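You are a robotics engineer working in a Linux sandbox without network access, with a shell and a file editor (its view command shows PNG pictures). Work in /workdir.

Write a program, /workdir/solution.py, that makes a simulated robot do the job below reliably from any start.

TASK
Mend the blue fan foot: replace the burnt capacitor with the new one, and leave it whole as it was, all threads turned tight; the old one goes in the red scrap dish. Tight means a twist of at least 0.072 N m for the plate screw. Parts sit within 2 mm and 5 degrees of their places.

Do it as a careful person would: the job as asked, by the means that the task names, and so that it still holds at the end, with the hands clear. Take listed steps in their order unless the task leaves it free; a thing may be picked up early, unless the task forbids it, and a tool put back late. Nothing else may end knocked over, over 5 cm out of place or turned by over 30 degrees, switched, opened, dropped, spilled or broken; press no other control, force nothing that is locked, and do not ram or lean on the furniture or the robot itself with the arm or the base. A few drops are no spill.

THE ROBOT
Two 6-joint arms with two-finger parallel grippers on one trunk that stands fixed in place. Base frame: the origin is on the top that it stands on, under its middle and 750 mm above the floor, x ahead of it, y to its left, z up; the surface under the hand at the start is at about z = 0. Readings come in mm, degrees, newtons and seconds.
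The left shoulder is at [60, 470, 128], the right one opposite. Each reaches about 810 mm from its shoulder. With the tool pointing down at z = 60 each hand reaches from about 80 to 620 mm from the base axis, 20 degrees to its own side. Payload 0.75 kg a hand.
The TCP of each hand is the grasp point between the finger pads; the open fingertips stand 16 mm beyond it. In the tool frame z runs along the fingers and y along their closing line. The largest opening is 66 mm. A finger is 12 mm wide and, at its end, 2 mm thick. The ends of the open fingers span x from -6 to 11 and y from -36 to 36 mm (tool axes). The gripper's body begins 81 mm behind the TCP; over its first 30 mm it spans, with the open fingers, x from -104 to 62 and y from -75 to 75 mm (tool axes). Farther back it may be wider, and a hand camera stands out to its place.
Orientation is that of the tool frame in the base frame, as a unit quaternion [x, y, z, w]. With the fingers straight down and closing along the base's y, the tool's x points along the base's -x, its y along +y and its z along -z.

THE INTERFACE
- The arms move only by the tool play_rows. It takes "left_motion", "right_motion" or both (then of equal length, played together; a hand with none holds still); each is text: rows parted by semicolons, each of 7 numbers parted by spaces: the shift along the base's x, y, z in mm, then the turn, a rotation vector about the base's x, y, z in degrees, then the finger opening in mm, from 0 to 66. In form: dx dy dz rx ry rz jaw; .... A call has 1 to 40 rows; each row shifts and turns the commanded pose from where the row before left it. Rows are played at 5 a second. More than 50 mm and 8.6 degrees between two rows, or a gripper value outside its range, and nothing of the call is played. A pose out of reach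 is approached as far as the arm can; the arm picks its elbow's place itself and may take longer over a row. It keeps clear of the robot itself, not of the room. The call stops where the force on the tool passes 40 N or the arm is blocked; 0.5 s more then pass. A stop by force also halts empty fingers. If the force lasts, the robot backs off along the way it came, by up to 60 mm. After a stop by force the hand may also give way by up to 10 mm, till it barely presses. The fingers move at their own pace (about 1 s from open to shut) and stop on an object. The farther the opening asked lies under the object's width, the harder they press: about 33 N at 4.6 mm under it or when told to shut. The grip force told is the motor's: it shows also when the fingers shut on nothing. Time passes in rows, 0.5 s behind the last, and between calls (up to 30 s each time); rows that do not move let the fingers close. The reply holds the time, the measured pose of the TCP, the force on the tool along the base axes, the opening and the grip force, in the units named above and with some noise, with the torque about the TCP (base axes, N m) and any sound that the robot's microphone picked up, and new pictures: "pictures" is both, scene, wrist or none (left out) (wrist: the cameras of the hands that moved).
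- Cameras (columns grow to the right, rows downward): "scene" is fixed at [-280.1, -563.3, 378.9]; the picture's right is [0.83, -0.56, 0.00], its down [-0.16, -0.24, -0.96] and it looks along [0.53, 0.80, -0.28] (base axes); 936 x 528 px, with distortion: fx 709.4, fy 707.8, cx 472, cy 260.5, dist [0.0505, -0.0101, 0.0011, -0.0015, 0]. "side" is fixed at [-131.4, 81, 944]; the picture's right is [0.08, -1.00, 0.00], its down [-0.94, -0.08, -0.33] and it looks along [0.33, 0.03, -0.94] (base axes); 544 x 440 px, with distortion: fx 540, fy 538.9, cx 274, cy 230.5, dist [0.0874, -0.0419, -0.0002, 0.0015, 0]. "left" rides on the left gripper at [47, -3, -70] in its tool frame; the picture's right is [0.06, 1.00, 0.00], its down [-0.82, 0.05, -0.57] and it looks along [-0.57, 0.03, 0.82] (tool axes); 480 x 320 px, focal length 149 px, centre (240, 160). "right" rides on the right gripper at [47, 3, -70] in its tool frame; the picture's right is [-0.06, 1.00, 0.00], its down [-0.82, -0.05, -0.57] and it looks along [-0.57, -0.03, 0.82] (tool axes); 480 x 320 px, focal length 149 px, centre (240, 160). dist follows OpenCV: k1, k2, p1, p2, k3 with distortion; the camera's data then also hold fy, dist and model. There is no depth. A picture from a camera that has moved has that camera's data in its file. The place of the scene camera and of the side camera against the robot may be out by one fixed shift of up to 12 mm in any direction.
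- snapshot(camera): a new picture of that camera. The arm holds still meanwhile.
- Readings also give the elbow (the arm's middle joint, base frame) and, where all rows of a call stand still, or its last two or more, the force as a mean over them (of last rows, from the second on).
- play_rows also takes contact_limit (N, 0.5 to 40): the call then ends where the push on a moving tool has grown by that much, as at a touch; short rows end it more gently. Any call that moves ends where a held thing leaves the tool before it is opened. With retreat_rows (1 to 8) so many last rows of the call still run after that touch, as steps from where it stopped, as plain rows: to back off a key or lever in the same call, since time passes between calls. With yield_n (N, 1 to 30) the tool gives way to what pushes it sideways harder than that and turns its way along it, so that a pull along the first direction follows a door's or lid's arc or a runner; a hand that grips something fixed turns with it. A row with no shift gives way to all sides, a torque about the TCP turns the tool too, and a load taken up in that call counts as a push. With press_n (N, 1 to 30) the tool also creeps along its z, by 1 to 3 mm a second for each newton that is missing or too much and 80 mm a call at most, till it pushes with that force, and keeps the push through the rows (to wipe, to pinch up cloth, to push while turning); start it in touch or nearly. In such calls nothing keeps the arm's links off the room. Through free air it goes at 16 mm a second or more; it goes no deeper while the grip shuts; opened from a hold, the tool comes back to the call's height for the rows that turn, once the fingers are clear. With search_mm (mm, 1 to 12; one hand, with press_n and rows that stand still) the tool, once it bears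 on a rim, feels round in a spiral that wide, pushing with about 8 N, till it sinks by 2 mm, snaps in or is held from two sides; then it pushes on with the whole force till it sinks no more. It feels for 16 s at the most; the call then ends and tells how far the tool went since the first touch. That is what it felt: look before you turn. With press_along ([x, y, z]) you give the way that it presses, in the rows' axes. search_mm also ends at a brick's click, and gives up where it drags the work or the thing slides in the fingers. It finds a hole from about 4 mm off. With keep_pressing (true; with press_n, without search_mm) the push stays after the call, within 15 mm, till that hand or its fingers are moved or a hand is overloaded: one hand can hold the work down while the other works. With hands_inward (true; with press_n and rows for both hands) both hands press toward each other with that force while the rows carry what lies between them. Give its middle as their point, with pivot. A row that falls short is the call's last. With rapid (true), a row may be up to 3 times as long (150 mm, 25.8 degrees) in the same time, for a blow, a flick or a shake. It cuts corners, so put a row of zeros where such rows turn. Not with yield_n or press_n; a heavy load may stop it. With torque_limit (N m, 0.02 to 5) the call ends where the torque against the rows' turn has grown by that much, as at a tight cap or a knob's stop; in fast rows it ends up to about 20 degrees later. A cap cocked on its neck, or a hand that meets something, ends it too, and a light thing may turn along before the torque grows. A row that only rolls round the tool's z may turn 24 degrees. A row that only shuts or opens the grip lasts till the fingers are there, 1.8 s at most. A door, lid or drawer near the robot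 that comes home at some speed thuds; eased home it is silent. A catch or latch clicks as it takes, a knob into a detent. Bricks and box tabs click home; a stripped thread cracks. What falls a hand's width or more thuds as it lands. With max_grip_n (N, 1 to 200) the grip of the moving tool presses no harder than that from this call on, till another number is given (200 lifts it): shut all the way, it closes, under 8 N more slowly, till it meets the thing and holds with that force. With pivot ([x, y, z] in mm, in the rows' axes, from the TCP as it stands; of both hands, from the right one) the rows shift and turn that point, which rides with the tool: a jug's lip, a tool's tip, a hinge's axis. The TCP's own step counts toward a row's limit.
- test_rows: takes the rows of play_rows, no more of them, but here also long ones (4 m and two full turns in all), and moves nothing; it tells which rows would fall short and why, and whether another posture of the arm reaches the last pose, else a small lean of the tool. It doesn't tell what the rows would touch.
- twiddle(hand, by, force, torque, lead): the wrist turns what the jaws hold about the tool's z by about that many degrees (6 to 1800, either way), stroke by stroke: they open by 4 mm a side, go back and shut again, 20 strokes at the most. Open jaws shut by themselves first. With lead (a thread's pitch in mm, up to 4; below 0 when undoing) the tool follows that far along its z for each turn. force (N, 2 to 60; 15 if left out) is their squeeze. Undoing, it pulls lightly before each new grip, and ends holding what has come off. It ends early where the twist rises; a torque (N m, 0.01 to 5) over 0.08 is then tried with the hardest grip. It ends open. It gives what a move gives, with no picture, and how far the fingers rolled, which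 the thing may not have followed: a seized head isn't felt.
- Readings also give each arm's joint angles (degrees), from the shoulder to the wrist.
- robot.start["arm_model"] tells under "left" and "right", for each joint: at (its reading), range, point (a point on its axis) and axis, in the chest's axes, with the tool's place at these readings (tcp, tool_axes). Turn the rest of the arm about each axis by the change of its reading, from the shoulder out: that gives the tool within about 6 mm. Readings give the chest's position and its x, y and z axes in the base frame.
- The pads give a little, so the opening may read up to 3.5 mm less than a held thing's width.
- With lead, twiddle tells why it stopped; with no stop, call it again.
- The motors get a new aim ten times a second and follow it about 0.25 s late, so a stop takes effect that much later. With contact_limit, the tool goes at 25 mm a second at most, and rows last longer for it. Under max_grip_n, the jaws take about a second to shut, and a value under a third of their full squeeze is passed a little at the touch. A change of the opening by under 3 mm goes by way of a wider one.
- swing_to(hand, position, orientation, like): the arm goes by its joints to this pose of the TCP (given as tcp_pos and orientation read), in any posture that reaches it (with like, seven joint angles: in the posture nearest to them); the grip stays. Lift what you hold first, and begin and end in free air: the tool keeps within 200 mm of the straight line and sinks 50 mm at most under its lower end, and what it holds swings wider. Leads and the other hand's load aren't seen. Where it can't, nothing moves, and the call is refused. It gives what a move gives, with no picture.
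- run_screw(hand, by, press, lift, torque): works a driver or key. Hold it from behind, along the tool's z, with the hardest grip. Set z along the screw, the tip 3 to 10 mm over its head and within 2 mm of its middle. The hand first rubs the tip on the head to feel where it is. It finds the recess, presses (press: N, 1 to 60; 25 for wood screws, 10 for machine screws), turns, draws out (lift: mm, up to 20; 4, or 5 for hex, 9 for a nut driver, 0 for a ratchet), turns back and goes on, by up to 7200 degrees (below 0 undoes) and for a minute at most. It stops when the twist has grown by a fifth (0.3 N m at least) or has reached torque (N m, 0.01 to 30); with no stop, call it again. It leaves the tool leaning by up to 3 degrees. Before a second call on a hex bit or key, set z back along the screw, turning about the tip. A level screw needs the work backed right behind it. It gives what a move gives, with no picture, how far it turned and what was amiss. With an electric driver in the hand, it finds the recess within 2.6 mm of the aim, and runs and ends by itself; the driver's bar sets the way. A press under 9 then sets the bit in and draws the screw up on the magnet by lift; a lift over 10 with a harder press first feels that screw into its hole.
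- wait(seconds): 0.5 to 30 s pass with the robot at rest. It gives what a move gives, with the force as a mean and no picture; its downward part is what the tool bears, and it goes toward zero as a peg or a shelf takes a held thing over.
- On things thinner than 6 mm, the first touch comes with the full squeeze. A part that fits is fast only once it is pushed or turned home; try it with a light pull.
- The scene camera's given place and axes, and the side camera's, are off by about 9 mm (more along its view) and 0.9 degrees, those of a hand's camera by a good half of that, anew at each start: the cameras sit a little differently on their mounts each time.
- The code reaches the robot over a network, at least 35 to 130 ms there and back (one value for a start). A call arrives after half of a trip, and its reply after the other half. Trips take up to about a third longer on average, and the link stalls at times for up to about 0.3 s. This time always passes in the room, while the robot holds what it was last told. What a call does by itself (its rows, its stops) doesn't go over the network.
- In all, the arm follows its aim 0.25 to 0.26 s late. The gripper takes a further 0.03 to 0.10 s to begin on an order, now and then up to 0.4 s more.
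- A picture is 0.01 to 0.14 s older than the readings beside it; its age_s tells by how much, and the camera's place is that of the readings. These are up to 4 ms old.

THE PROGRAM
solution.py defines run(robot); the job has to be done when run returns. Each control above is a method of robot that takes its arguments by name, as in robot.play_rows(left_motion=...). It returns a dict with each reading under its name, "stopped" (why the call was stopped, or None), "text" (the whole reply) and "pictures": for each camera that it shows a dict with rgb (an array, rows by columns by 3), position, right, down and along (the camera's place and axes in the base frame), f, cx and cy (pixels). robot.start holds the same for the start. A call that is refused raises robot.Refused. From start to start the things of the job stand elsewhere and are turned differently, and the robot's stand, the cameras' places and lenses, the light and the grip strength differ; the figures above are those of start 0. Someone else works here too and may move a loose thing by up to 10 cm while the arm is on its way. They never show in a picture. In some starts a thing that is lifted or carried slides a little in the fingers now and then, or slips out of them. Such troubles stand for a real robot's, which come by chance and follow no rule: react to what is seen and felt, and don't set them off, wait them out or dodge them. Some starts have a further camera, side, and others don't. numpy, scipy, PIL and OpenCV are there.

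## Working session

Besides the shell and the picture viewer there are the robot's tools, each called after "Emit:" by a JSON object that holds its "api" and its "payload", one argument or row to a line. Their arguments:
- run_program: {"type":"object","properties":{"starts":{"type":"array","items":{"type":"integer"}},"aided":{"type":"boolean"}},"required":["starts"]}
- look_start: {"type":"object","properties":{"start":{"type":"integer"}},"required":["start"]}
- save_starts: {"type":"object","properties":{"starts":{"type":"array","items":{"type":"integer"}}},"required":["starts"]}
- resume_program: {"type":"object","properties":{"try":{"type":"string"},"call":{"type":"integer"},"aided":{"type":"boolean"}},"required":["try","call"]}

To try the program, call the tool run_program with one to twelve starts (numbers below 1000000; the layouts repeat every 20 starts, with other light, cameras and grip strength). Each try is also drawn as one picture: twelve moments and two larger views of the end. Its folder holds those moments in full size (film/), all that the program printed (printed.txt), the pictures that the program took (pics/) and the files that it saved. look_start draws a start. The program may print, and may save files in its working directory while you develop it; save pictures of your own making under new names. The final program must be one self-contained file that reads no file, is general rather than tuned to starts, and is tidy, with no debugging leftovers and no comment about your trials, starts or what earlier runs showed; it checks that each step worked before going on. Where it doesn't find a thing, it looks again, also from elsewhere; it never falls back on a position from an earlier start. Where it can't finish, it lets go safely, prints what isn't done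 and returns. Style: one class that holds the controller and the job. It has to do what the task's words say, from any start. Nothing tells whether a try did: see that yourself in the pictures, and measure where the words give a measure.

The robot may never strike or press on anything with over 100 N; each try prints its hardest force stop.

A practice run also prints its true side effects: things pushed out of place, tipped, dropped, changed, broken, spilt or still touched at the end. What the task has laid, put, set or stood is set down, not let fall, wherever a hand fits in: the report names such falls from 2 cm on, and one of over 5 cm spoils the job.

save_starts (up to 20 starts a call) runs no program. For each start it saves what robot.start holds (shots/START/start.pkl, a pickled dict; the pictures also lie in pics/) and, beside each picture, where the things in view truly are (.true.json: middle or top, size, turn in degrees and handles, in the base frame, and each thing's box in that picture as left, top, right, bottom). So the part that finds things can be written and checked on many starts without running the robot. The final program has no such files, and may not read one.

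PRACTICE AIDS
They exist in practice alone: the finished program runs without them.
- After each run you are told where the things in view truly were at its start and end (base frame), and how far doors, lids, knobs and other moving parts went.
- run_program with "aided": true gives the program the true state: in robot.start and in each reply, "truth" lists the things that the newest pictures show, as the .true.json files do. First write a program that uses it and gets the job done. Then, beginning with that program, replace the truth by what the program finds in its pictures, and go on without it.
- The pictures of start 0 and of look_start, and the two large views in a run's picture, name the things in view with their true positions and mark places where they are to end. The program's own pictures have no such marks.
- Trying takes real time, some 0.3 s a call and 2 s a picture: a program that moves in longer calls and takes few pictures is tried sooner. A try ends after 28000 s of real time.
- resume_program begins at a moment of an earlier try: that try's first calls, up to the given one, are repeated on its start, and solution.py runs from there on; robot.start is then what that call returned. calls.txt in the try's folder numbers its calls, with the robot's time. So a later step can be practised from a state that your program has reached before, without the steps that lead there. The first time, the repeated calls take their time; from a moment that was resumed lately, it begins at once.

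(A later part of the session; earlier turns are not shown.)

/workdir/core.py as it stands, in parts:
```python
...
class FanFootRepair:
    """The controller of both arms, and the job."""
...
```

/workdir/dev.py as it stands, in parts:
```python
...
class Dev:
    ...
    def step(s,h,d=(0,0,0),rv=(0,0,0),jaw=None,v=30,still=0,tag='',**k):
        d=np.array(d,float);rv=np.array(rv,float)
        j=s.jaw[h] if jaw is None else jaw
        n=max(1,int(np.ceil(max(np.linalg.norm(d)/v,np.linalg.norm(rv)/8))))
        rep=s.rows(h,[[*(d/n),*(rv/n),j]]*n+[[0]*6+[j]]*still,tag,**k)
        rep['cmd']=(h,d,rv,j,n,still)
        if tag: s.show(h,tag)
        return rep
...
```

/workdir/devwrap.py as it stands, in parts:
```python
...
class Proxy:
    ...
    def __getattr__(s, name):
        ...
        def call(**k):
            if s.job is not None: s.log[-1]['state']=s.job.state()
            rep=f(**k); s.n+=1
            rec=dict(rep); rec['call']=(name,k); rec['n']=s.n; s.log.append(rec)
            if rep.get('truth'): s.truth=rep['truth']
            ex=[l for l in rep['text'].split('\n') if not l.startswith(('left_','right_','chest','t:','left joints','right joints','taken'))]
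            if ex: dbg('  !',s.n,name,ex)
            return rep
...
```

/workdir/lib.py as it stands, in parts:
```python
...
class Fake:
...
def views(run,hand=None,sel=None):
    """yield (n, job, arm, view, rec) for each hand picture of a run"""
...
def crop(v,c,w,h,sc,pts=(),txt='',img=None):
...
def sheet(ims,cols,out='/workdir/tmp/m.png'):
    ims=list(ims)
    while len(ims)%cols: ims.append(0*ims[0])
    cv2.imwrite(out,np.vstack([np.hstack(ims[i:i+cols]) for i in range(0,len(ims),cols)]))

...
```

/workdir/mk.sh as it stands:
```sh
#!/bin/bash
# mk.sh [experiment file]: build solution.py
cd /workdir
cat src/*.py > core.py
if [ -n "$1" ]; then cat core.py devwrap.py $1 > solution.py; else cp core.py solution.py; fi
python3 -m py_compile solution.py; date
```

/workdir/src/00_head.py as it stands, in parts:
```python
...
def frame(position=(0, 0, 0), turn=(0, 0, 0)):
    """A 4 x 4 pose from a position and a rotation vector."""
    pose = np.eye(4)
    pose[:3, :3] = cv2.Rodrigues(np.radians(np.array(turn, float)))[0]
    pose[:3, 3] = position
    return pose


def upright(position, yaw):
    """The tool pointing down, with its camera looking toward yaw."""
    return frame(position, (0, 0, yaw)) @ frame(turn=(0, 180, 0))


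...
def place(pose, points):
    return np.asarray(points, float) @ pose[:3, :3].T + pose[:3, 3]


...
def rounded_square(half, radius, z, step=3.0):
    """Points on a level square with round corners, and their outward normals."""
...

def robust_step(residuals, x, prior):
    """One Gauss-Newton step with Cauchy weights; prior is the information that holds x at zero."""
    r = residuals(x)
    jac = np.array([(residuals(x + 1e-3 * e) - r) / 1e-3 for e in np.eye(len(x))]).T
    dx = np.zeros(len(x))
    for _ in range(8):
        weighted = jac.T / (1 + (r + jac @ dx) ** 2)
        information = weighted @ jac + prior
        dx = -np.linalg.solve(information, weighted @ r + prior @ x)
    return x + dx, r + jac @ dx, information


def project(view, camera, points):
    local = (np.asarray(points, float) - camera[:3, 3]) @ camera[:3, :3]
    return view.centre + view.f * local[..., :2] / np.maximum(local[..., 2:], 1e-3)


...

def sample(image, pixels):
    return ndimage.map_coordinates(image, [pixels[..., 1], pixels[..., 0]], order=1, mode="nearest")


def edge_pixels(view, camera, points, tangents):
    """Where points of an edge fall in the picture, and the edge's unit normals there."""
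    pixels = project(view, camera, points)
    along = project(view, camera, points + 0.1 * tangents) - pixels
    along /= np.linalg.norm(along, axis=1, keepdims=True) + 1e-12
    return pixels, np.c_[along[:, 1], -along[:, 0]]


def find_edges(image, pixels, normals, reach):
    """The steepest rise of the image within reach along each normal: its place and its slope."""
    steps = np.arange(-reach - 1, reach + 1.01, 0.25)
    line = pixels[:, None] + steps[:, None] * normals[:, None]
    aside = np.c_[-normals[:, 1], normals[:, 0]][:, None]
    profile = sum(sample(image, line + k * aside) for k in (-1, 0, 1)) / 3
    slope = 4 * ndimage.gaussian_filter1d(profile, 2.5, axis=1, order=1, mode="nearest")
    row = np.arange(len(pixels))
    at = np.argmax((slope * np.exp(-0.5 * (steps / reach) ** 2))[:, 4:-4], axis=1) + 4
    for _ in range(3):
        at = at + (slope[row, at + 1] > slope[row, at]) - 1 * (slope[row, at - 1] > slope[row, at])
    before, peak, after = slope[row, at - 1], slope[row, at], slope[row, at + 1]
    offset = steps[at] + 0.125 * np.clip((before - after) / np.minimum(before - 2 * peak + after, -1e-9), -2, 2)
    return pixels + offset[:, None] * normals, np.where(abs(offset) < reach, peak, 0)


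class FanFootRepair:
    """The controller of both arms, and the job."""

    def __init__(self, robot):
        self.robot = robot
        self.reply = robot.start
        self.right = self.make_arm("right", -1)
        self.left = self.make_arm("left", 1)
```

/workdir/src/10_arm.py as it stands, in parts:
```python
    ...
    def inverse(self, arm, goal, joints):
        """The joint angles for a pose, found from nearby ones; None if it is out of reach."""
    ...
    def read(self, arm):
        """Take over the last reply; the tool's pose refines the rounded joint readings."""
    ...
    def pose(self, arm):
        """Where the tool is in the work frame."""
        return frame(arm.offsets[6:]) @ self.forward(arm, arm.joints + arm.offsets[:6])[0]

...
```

```bash
cd /workdir && sed -i "s/'taken'))\]/'taken','stops so far'))]/" devwrap.py && cat >> lib.py <<'E'
def trace(run,hand,n0,n1):
    L=pickle.load(open(f'/workdir/runs/{run}/log.pkl','rb')); j=FanFootRepair(Fake(L[0]))
    for r in L[1:]:
        if n0<=r['n']<=n1 and 't' in r and 'state' in r:
            yield r,j,pickle.loads(r['state'])[hand]
E
cat > tmp/b3.py <<'E'
from lib import *
q=None
for r,j,a in trace('026_start40','left',124,160):
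    c=j.inverse(a,a.command,a.joints)
    if q is not None: print(r['n'],r['t'],'dc',(c-c0)[[0,1,2,4]],'dq',(a.joints-q)[[0,1,2,4]],'lag',(c-a.joints),a.force)
    q=a.joints;c0=c
E
./py tmp/b3.py
```

```text
125 395.1 dc [-0.05 -0.01  0.38 -0.38] dq [-0.00  0.00  0.21 -0.80] lag [-0.33 -0.76  0.43  0.03 -0.50 -0.26] [ 0.40 -1.70  0.70]
126 396.1 dc [ 0.63  0.18  0.37 -0.53] dq [-0.12  0.02  0.37 -0.42] lag [ 0.41 -0.59  0.43  0.00 -0.61  0.45] [-0.80 -1.60  0.90]
127 397.0 dc [ 0.07 -0.01  0.38 -0.37] dq [ 0.00 -0.04  0.23 -0.38] lag [ 0.48 -0.56  0.58  0.03 -0.60  0.58] [1.20 0.00 1.90]
128 398.0 dc [ 0.06  0.24  0.31 -0.55] dq [-0.02  0.02  0.43 -0.42] lag [ 0.56 -0.34  0.46 -0.03 -0.73  0.62] [ 0.50 -0.30  1.20]
129 398.9 dc [-0.60  0.09  0.23 -0.35] dq [ 0.12  0.19  0.26 -0.50] lag [-0.17 -0.44  0.43 -0.04 -0.57 -0.15] [ 0.90 -0.60  1.10]
130 399.9 dc [-0.05 -0.04  0.28 -0.24] dq [-0.01  0.13  0.10 -0.22] lag [-0.21 -0.60  0.61 -0.04 -0.60 -0.18] [-0.40 -0.40  1.70]
131 400.8 dc [-0.00 -0.00  0.00 -0.00] dq [-0.08  0.01  0.23 -0.27] lag [-0.12 -0.61  0.38 -0.05 -0.33 -0.09] [-0.90 -0.70  1.00]
132 402.2 dc [ 0.06 -0.03 -1.09  1.13] dq [-0.00  0.03  0.17 -0.15] lag [-0.06 -0.67 -0.89 -0.03  0.95 -0.09] [-0.70 -1.40  4.70]
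133 403.1 dc [ 0.10  0.25 -0.83  0.58] dq [-0.02 -0.01 -0.14  0.77] lag [ 0.06 -0.41 -1.58 -0.07  0.77  0.00] [-1.30  2.00 -2.80]
134 404.1 dc [ 0.18  0.12 -0.76  0.65] dq [-0.00  0.23 -0.55  0.61] lag [ 0.24 -0.52 -1.80 -0.03  0.81  0.15] [-1.10  4.00 -2.30]
135 405.1 dc [-0.15 -0.18 -0.59  0.76] dq [ 0.02  0.07 -0.69  0.58] lag [ 0.07 -0.77 -1.69 -0.04  0.98  0.04] [-1.40  4.30 -1.70]
136 406.0 dc [-0.02 -0.34 -0.58  0.92] dq [-0.01  0.04 -0.65  0.77] lag [ 0.07 -1.14 -1.63 -0.04  1.13 -0.01] [-0.70  3.80 -2.70]
137 406.9 dc [-0.09 -0.10 -0.60  0.69] dq [ 0.00 -0.02 -0.44  0.86] lag [-0.03 -1.22 -1.79 -0.04  0.96 -0.15] [-1.00  1.70 -3.30]
138 407.9 dc [-0.06 -0.56 -0.28  0.84] dq [ 0.01  0.01 -0.91  0.98] lag [-0.10 -1.80 -1.16  0.00  0.83 -0.24] [-0.50  2.10 -3.30]
139 408.9 dc [-0.05  0.06 -0.61  0.55] dq [-0.00 -0.01 -0.02  0.70] lag [-0.14 -1.74 -1.75 -0.03  0.68 -0.30] [ 0.10  1.10 -4.50]
140 409.8 dc [-0.02 -0.23 -0.12  0.35] dq [ 0.01 -0.01 -0.71  0.39] lag [-0.17 -1.95 -1.15 -0.02  0.64 -0.27] [-0.50  0.40 -3.20]
141 410.8 dc [-0.01 -0.54  1.36 -0.82] dq [-0.02 -0.01 -0.26  0.60] lag [-0.16 -2.48  0.46 -0.03 -0.78 -0.20] [ 1.10  0.60 -3.60]
142 411.7 dc [-0.00 -0.14  0.06  0.08] dq [ 0.00 -0.35  0.60 -0.70] lag [-0.16 -2.27 -0.08 -0.02  0.00 -0.21] [ 0.70 -4.80 -1.70]
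143 412.7 dc [ 0.00 -0.11  0.03  0.08] dq [-0.00 -0.03  0.03 -0.01] lag [-0.16 -2.35 -0.07 -0.02  0.09 -0.21] [ 0.40 -4.40 -2.00]
144 413.6 dc [ 0.00  0.00 -0.00  0.00] dq [-0.01 -0.21  0.16 -0.01] lag [-0.14 -2.14 -0.23 -0.03  0.10 -0.14] [ 2.00 -4.90 -2.10]
146 417.2 dc [  8.17 -38.31  58.33 -20.52] dq [  7.88 -45.13  53.80 -10.97] lag [ 0.15  4.68  4.29  0.10 -9.45  0.21] [ 0.20 -1.20 -1.60]
147 419.5 dc [ 0.30 -0.06  0.94 -0.87] dq [-0.04  5.29  4.66 -9.41] lag [ 0.49 -0.67  0.57 -0.03 -0.90  0.57] [-0.20 -0.80 -2.40]
148 420.4 dc [-0.73  0.42  0.47 -0.92] dq [ 0.21 -0.01  0.65 -0.80] lag [-0.44 -0.24  0.40 -0.07 -1.02 -0.44] [ 1.10 -1.40 -2.60]
149 421.4 dc [ 0.13  0.33  0.38 -0.70] dq [-0.16  0.02  0.43 -1.02] lag [-0.15  0.07  0.34 -0.06 -0.70 -0.10] [-0.30 -1.40 -1.10]
150 422.3 dc [ 0.40  0.32  0.39 -0.69] dq [-0.01  0.26  0.30 -0.62] lag [ 0.26  0.13  0.43 -0.07 -0.77  0.33] [ 0.60 -0.90 -0.30]
151 423.3 dc [ 0.11  0.63  0.10 -0.73] dq [-0.03  0.35  0.54 -0.94] lag [ 0.40  0.42 -0.01 -0.07 -0.55  0.48] [ 0.40 -0.40 -0.70]
152 424.2 dc [ 0.08  0.48  0.24 -0.72] dq [ 0.02  0.47  0.14 -0.51] lag [ 0.46  0.42  0.09 -0.06 -0.76  0.58] [ 0.00 -1.20 -1.00]
153 425.2 dc [ 0.08  0.39  0.33 -0.72] dq [ 0.02  0.38  0.21 -0.59] lag [ 0.52  0.43  0.22 -0.10 -0.90  0.69] [ 0.70 -0.20 -0.60]
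154 426.2 dc [ 0.05  0.49  0.24 -0.73] dq [ 0.04  0.34  0.37 -0.80] lag [ 0.53  0.57  0.08 -0.08 -0.82  0.50] [ 0.90 -0.40 -0.20]
155 427.1 dc [-0.06  0.82 -1.04  0.22] dq [ 0.08  0.55  0.39 -0.87] lag [ 0.39  0.84 -1.34 -0.06  0.27  0.32] [ 1.10 -0.20  0.20]
156 428.1 dc [-0.00  0.00  0.00 -0.00] dq [ 0.05  0.87 -0.28  0.07] lag [ 0.34 -0.03 -1.06 -0.07  0.20  0.24] [ 0.00  2.50 -3.00]
158 428.9 dc [-0.00  0.66  0.36 -1.02] dq [ 0.06  0.37 -0.00 -0.31] lag [ 0.28  0.26 -0.70 -0.09 -0.51  0.28] [-0.10  1.90 -1.80]
159 429.8 dc [-0.00  0.34  0.18 -0.51] dq [-0.02  0.12 -0.02 -0.30] lag [ 0.30  0.48 -0.51 -0.11 -0.71  0.31] [0.60 3.30 3.90]
160 430.5 dc [-0.00  0.00 -0.00  0.00] dq [ 0.00  0.12 -0.05 -0.01] lag [ 0.30  0.35 -0.46 -0.11 -0.70  0.31] [-1.10  7.60 16.10]
```

```bash
cd /workdir && cat > tmp/b1.py <<'E'
from lib import *
ims=[]
for run,sel in (('026_start40',(132,145,157,162,164)),('022_start40',(133,187,188)),('025_start40',(266,))):
  for n,j,a,v,r in views(run,None,sel):
    ims.append(crop(v,(240,160),480,320,1.1,txt=n))
sheet(ims,3)
E
./py tmp/b1.py
```

```text
(no output)
```

View /workdir/tmp/m.png

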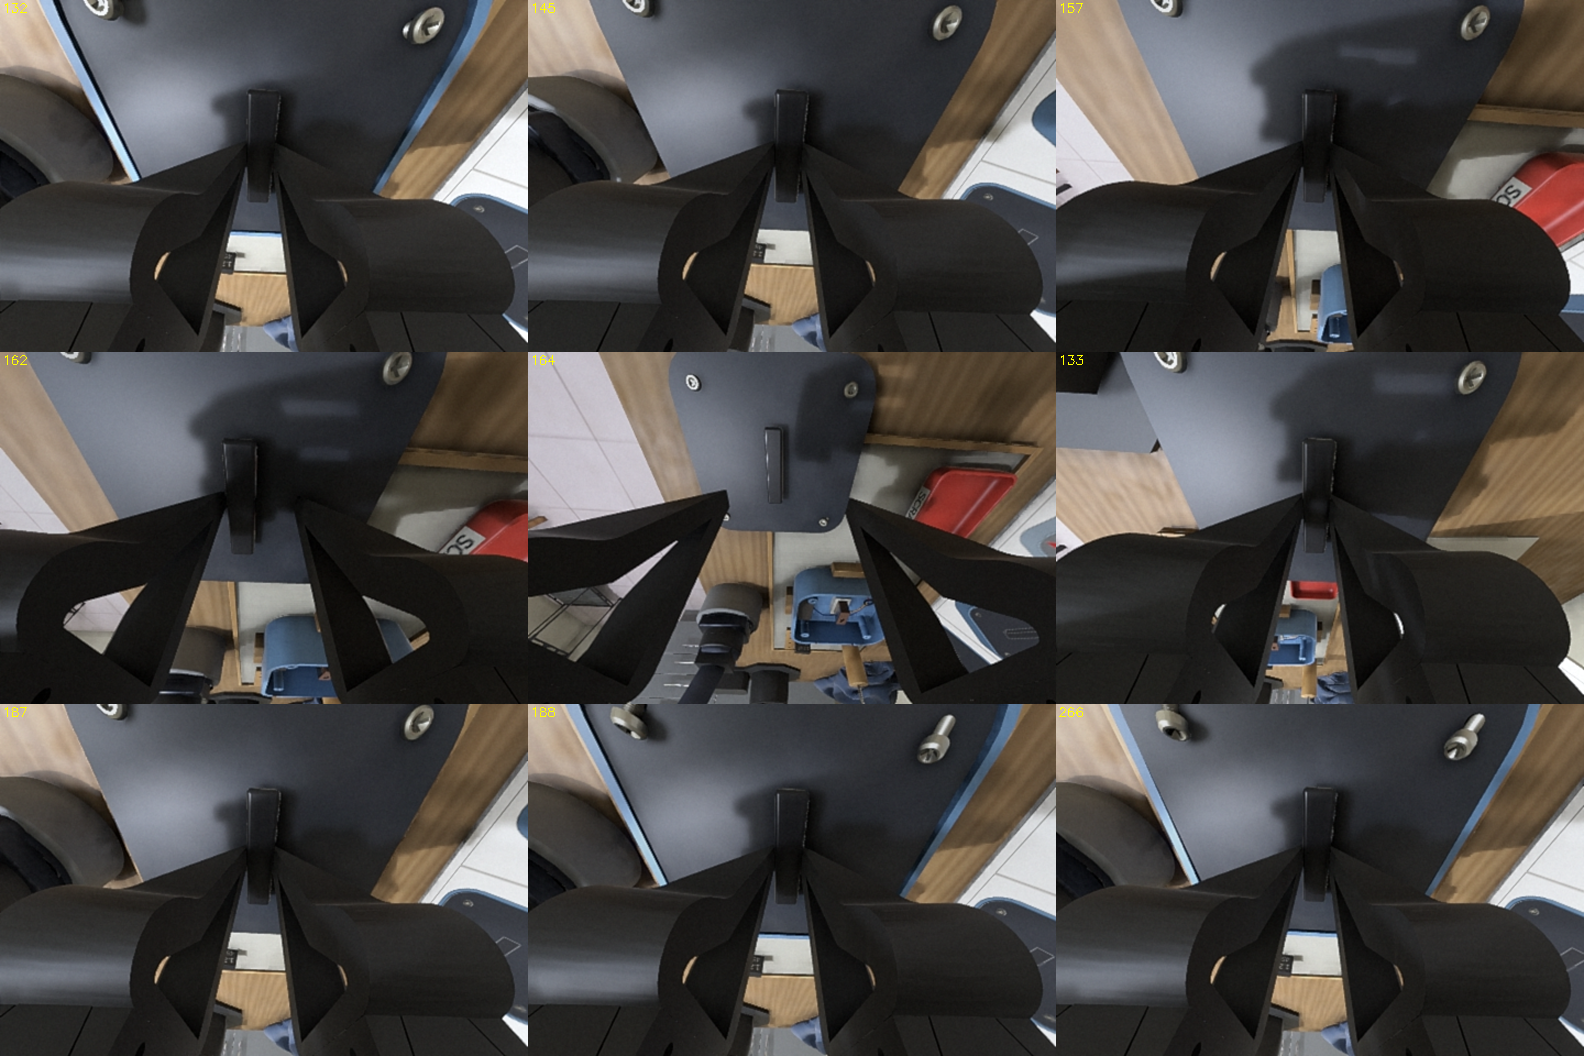

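```bash
cd /workdir && python3 - <<'E'
s=open('src/00_head.py').read()
s=s.replace('''def robust_step(''','''def circle(radius, centre, count=24):
    angles = np.arange(count) * 2 * np.pi / count
    return centre + radius * np.c_[np.cos(angles), np.sin(angles), 0 * angles]


def box(size, centre=(0, 0, 0)):
    return centre + (np.mgrid[:2, :2, :2].reshape(3, -1).T - 0.5) * size


def robust_step(''')
s=s.replace('''def sample(image, pixels):
''','''def sample(image, pixels):
    if image.ndim == 3:
        return np.stack([sample(channel, pixels) for channel in cv2.split(image)], -1)
''')
s=s.replace('''    """The steepest rise of the image within reach along each normal: its place and its slope."""''','''    """The steepest rise, or change of colour, within reach along each normal: its place and its slope."""''')
s=s.replace('''    row = np.arange(len(pixels))
''','''    if image.ndim == 3:
        slope = np.sqrt(slope.mean(2) ** 2 + 6 * slope.var(2))
    row = np.arange(len(pixels))
''')
s=s.replace('''class FanFootRepair:''','''def top_view(view, image, centre, half, cell, z):
    """The image as seen from above on a level plane, and the place of each of its cells."""
    steps = np.arange(-round(half / cell), round(half / cell) + 1) * cell
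    places = np.stack(np.meshgrid(centre[0] + steps, centre[1] + steps, z, indexing="ij"), -1)[:, :, 0]
    pixels = project(view, view.camera, places).astype(np.float32)
    return cv2.remap(image, pixels[..., 0], pixels[..., 1], cv2.INTER_LINEAR), places


def silhouette(view, pose, parts):
    """Points and tangents along the outlines of a body's convex parts, in the body's frame."""
    points, tangents = [], []
    for part in parts:
        pixels = np.clip(project(view, view.camera, place(pose, part)), -2000, 2000)
        hull = cv2.convexHull(pixels.astype(np.float32), returnPoints=False)[:, 0]
        for i, j in zip(hull, np.roll(hull, -1)):
            count = min(int(np.linalg.norm(pixels[j] - pixels[i]) / 2.5) + 1, 30)
            points.append(part[i] + (np.arange(count)[:, None] + 0.5) / count * (part[j] - part[i]))
            tangents += [(part[j] - part[i]) / np.linalg.norm(part[j] - part[i])] * count
    return np.vstack(points), np.array(tangents)


def fit_body(view, image, pose, parts, spread, reaches=(6, 4, 2.5, 1.5)):
    """Fit a body's pose to its outline; gives the pose and the share of the visible outline that agrees."""
    x = np.zeros(6)
    for reach in reaches:
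        guess = pose @ frame(x[:3], x[3:])
        points, tangents = silhouette(view, guess, parts)
        pixels, normals = edge_pixels(view, view.camera, place(guess, points), tangents @ guess[:3, :3].T)
        found, slope = find_edges(image, pixels, normals, reach)
        visible = sample(view.free, pixels) > 0.99
        weight = visible * (slope > 2) * np.clip(slope / 10, 0.3, 1) * 4 / reach

        def misses(step):
            moved = place(pose @ frame(step[:3], step[3:]), points)
            return ((project(view, view.camera, moved) - found) * normals).sum(1)
        x = robust_step(lambda step: misses(step) * weight, x, np.diag(np.array(spread, float) ** -2))[0]
    return pose @ frame(x[:3], x[3:]), np.sum((abs(misses(x)) < 0.9) & (weight > 0)) / max(visible.sum(), 12)


class FanFootRepair:''')
open('src/00_head.py','w').write(s)
E
./mk.sh; cat >> lib.py <<'E'
def sil(v,P,parts): return project(v,v.camera,place(P,silhouette(v,P,parts)[0]))
def pr(P): return np.r_[P[:3,3],Rotation.from_matrix(P[:3,:3]).as_euler('xyz',degrees=True)]
def tr(r,*n): return ' | '.join('%s %d %d %d y%d t%d'%(t['name'][:7],*t['centre'],t.get('yaw') or 0,t.get('tilt') or 0) for t in r.get('truth',[]) if any(k in t['name'] for k in n) and 'centre' in t)
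E
cat > tmp/b1.py <<'E'
from lib import *
ims=[]
SC=[(x,y,0) for x in (55,-55) for y in (55,-55)]
PL=[np.vstack([rounded_square(74.5,24.5,z,8)[0] for z in (0,-3)]),box((15,50,10),(0,0,5))]+[np.vstack([circle(4,np.add(s,(0,0,0))),circle(4,np.add(s,(0,0,2.2))),circle(3.2,np.add(s,(0,0,3.1)))]) for s in SC]
for run,sel in (('026_start40',(145,157,164)),('022_start40',(131,133,135,179,181,187)),):
  for n,j,a,v,r in views(run,None,sel):
    T=j.pose(a); N=np.linalg.inv(upright((0,-3.3,16.5),-90))
    P=T@N if n!=164 else frame((-105,222,16))
    P,ag=fit_body(v,v.colour,P,PL,(5,5,3,2,2,3),(10,6,4,2.5,1.5))
    print(n,'%.2f'%ag,pr(P),'hand',pr(np.linalg.inv(T@N)@P),tr(r,'bottom'))
    if n in (145,164,187,133): ims.append(crop(v,(240,110),440,220,2,[sil(v,P,PL)],txt=n))
sheet(ims,2)
E
./py tmp/b1.py
```

```text
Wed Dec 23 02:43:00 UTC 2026
145 0.75 [ 1.03  1.58 70.10  1.25  1.38 -0.09] hand [ 1.13 -0.22 -0.24  0.31  1.05  0.08] bottom  185 30 75 y-90 t1
157 0.68 [-94.33 224.77  17.62  -0.47   0.62   0.33] hand [ 0.95 -0.34 -0.29  0.39  0.84  0.14] bottom  88 252 22 y-89 t0
164 0.82 [-108.09  221.73   15.46   -0.59    0.54    1.09] hand [-13.48  -1.02 -70.18   0.07   0.62   1.52] bottom  75 249 20 y-88 t0
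131 0.72 [ 0.88  1.03 71.63  0.66  1.15  0.04] hand [ 1.06 -0.30 -1.23 -0.05  0.98  0.12] bottom  185 30 76 y-89 t1
133 0.75 [ 69.51 337.64  82.34  -0.47   0.86   0.31] hand [ 2.28 -0.30 -1.26  0.15  1.95  0.41] bottom  249 368 86 y-89 t1
135 0.79 [ 66.77 339.13  19.06  -0.14   1.72   0.56] hand [ 2.31 -0.50 -1.16  0.08  1.88  0.53] bottom  246 369 22 y-89 t0
179 0.81 [ 65.50 339.59  78.08  -0.04  -0.05   0.37] hand [ 0.27  0.49 -0.85  0.06 -0.04  0.47] bottom  247 369 82 y-89 t0
181 0.73 [ 0.01  4.61 72.97  0.56  1.00  0.39] hand [ 1.01  1.65 -0.67 -0.27  0.65  0.35] bottom  183 32 76 y-89 t1
187 0.70 [ 0.95  2.01 63.64 -0.13  0.50  0.23] hand [ 1.00  1.61 -0.72 -0.34  0.60  0.35] bottom  184 30 67 y-89 t0
```

View /workdir/tmp/m.png

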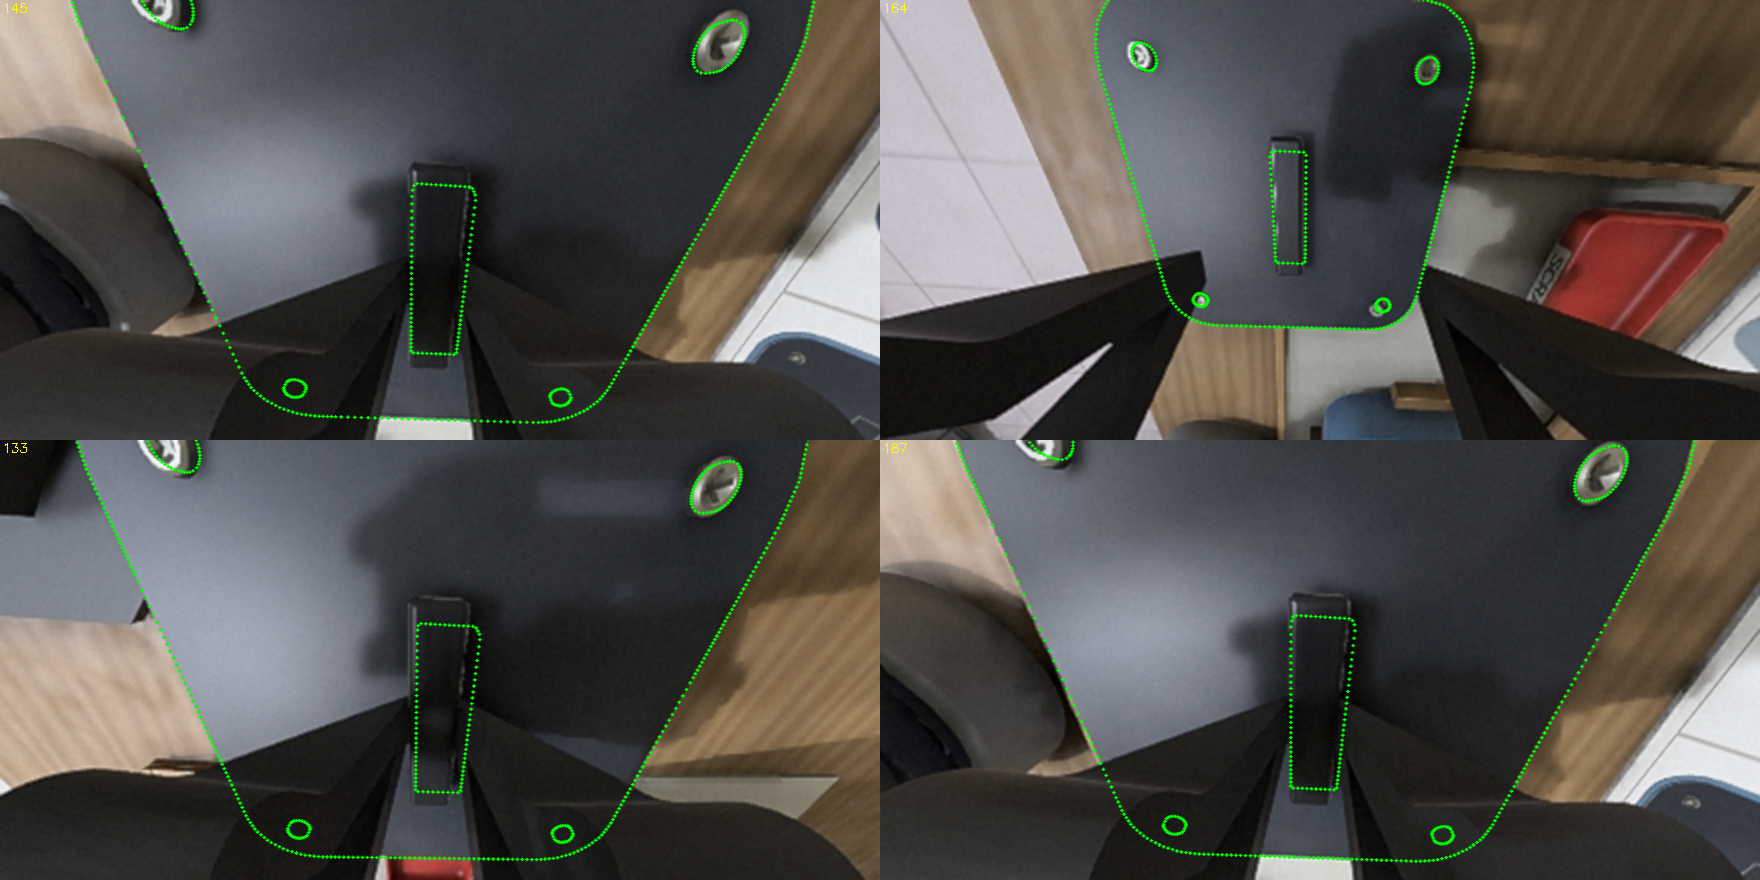

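```bash
cd /workdir && cat > tmp/b1.py <<'E'
from lib import *
ims=[]
SC=[(x,y,0) for x in (55,-55) for y in (55,-55)]
def model(h=74.5,w=14,l=60,rz=10,hz=0):
  return [np.vstack([rounded_square(h,h-50,z,8)[0] for z in (0,-3)]),box((w,l,rz),(0,0,rz/2))]+[np.vstack([circle(4,np.add(s,(0,0,hz))),circle(4,np.add(s,(0,0,2.2+hz))),circle(3.4,np.add(s,(0,0,3.1+hz)))]) for s in SC]
V=[]
N=np.linalg.inv(upright((0,-3.3,16.5),-90))
for run,sel in (('026_start40',(145,157,164)),('022_start40',(131,133,135,179,181,187)),):
  for n,j,a,v,r in views(run,None,sel):
    T=j.pose(a); V.append((n,v,T@N if n!=164 else frame((-105,222,16))))
def ev(**k):
    PL=model(**k); out=[]
    for n,v,P0 in V:
        P,ag=fit_body(v,v.colour,P0,PL,(5,5,3,2,2,3),(6,4,2.5,1.5)); out.append(np.r_[ag,pr(np.linalg.inv(P0)@P)])
    return np.array(out)
print(ev())
for k,vals in dict(h=(74,74.3,74.7),w=(13,15),l=(58,62),rz=(8,9,11),hz=(-.5,.5,1)).items():
    for x in vals: print(k,x,ev(**{k:x}).mean(0))
PL=model()
for n,v,P0 in V:
    P,ag=fit_body(v,v.colour,P0,PL,(5,5,3,2,2,3),(6,4,2.5,1.5))
    if n in (145,164,187,133): ims.append(crop(v,(240,110),440,220,2,[sil(v,P,PL)[::2]],txt=n))
sheet(ims,2)
E
./py tmp/b1.py
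```

```text
[[ 0.81  0.60 -0.51 -0.27  0.38  0.57  0.13]
 [ 0.78  0.38 -0.41 -0.29  0.42  0.34  0.12]
 [ 0.82 -3.06 -0.10 -0.47 -0.72  0.64  1.12]
 [ 0.72  0.62 -0.11 -1.20 -0.10  0.66  0.02]
 [ 0.78  1.85  0.02 -1.22  0.01  1.60  0.36]
 [ 0.76  1.88 -0.18 -1.13 -0.05  1.57  0.36]
 [ 0.82  0.35  0.62 -0.84  0.02  0.05  0.42]
 [ 0.74  0.43  1.31 -0.72 -0.21  0.17  0.32]
 [ 0.70  0.41  1.37 -0.73 -0.32  0.14  0.26]]
h 74 [ 0.78  0.03  0.33 -0.19 -0.05  0.31  0.38]
h 74.3 [ 0.78  0.39  0.29 -0.53 -0.04  0.61  0.40]
h 74.7 [ 0.75  0.37  0.20 -0.98 -0.07  0.64  0.32]
w 13 [ 0.75  0.39  0.30 -0.73 -0.07  0.64  0.32]
w 15 [ 0.75  0.20  0.29 -0.75 -0.08  0.48  0.32]
l 58 [ 0.76  0.42  0.30 -0.75 -0.04  0.69  0.29]
l 62 [ 0.79  0.38 -0.16 -0.81  0.07  0.59  0.42]
rz 8 [ 0.78  0.51  0.34 -0.75 -0.08  0.73  0.36]
rz 9 [ 0.77  0.38  0.30 -0.76 -0.07  0.62  0.35]
rz 11 [ 0.78  0.39  0.19 -0.75 -0.07  0.65  0.35]
hz -0.5 [ 0.75  0.38  0.23 -0.75 -0.05  0.65  0.30]
hz 0.5 [ 0.79  0.07  0.33 -0.75 -0.10  0.35  0.37]
hz 1 [ 0.79 -0.05  0.32 -0.73 -0.15  0.29  0.32]
```

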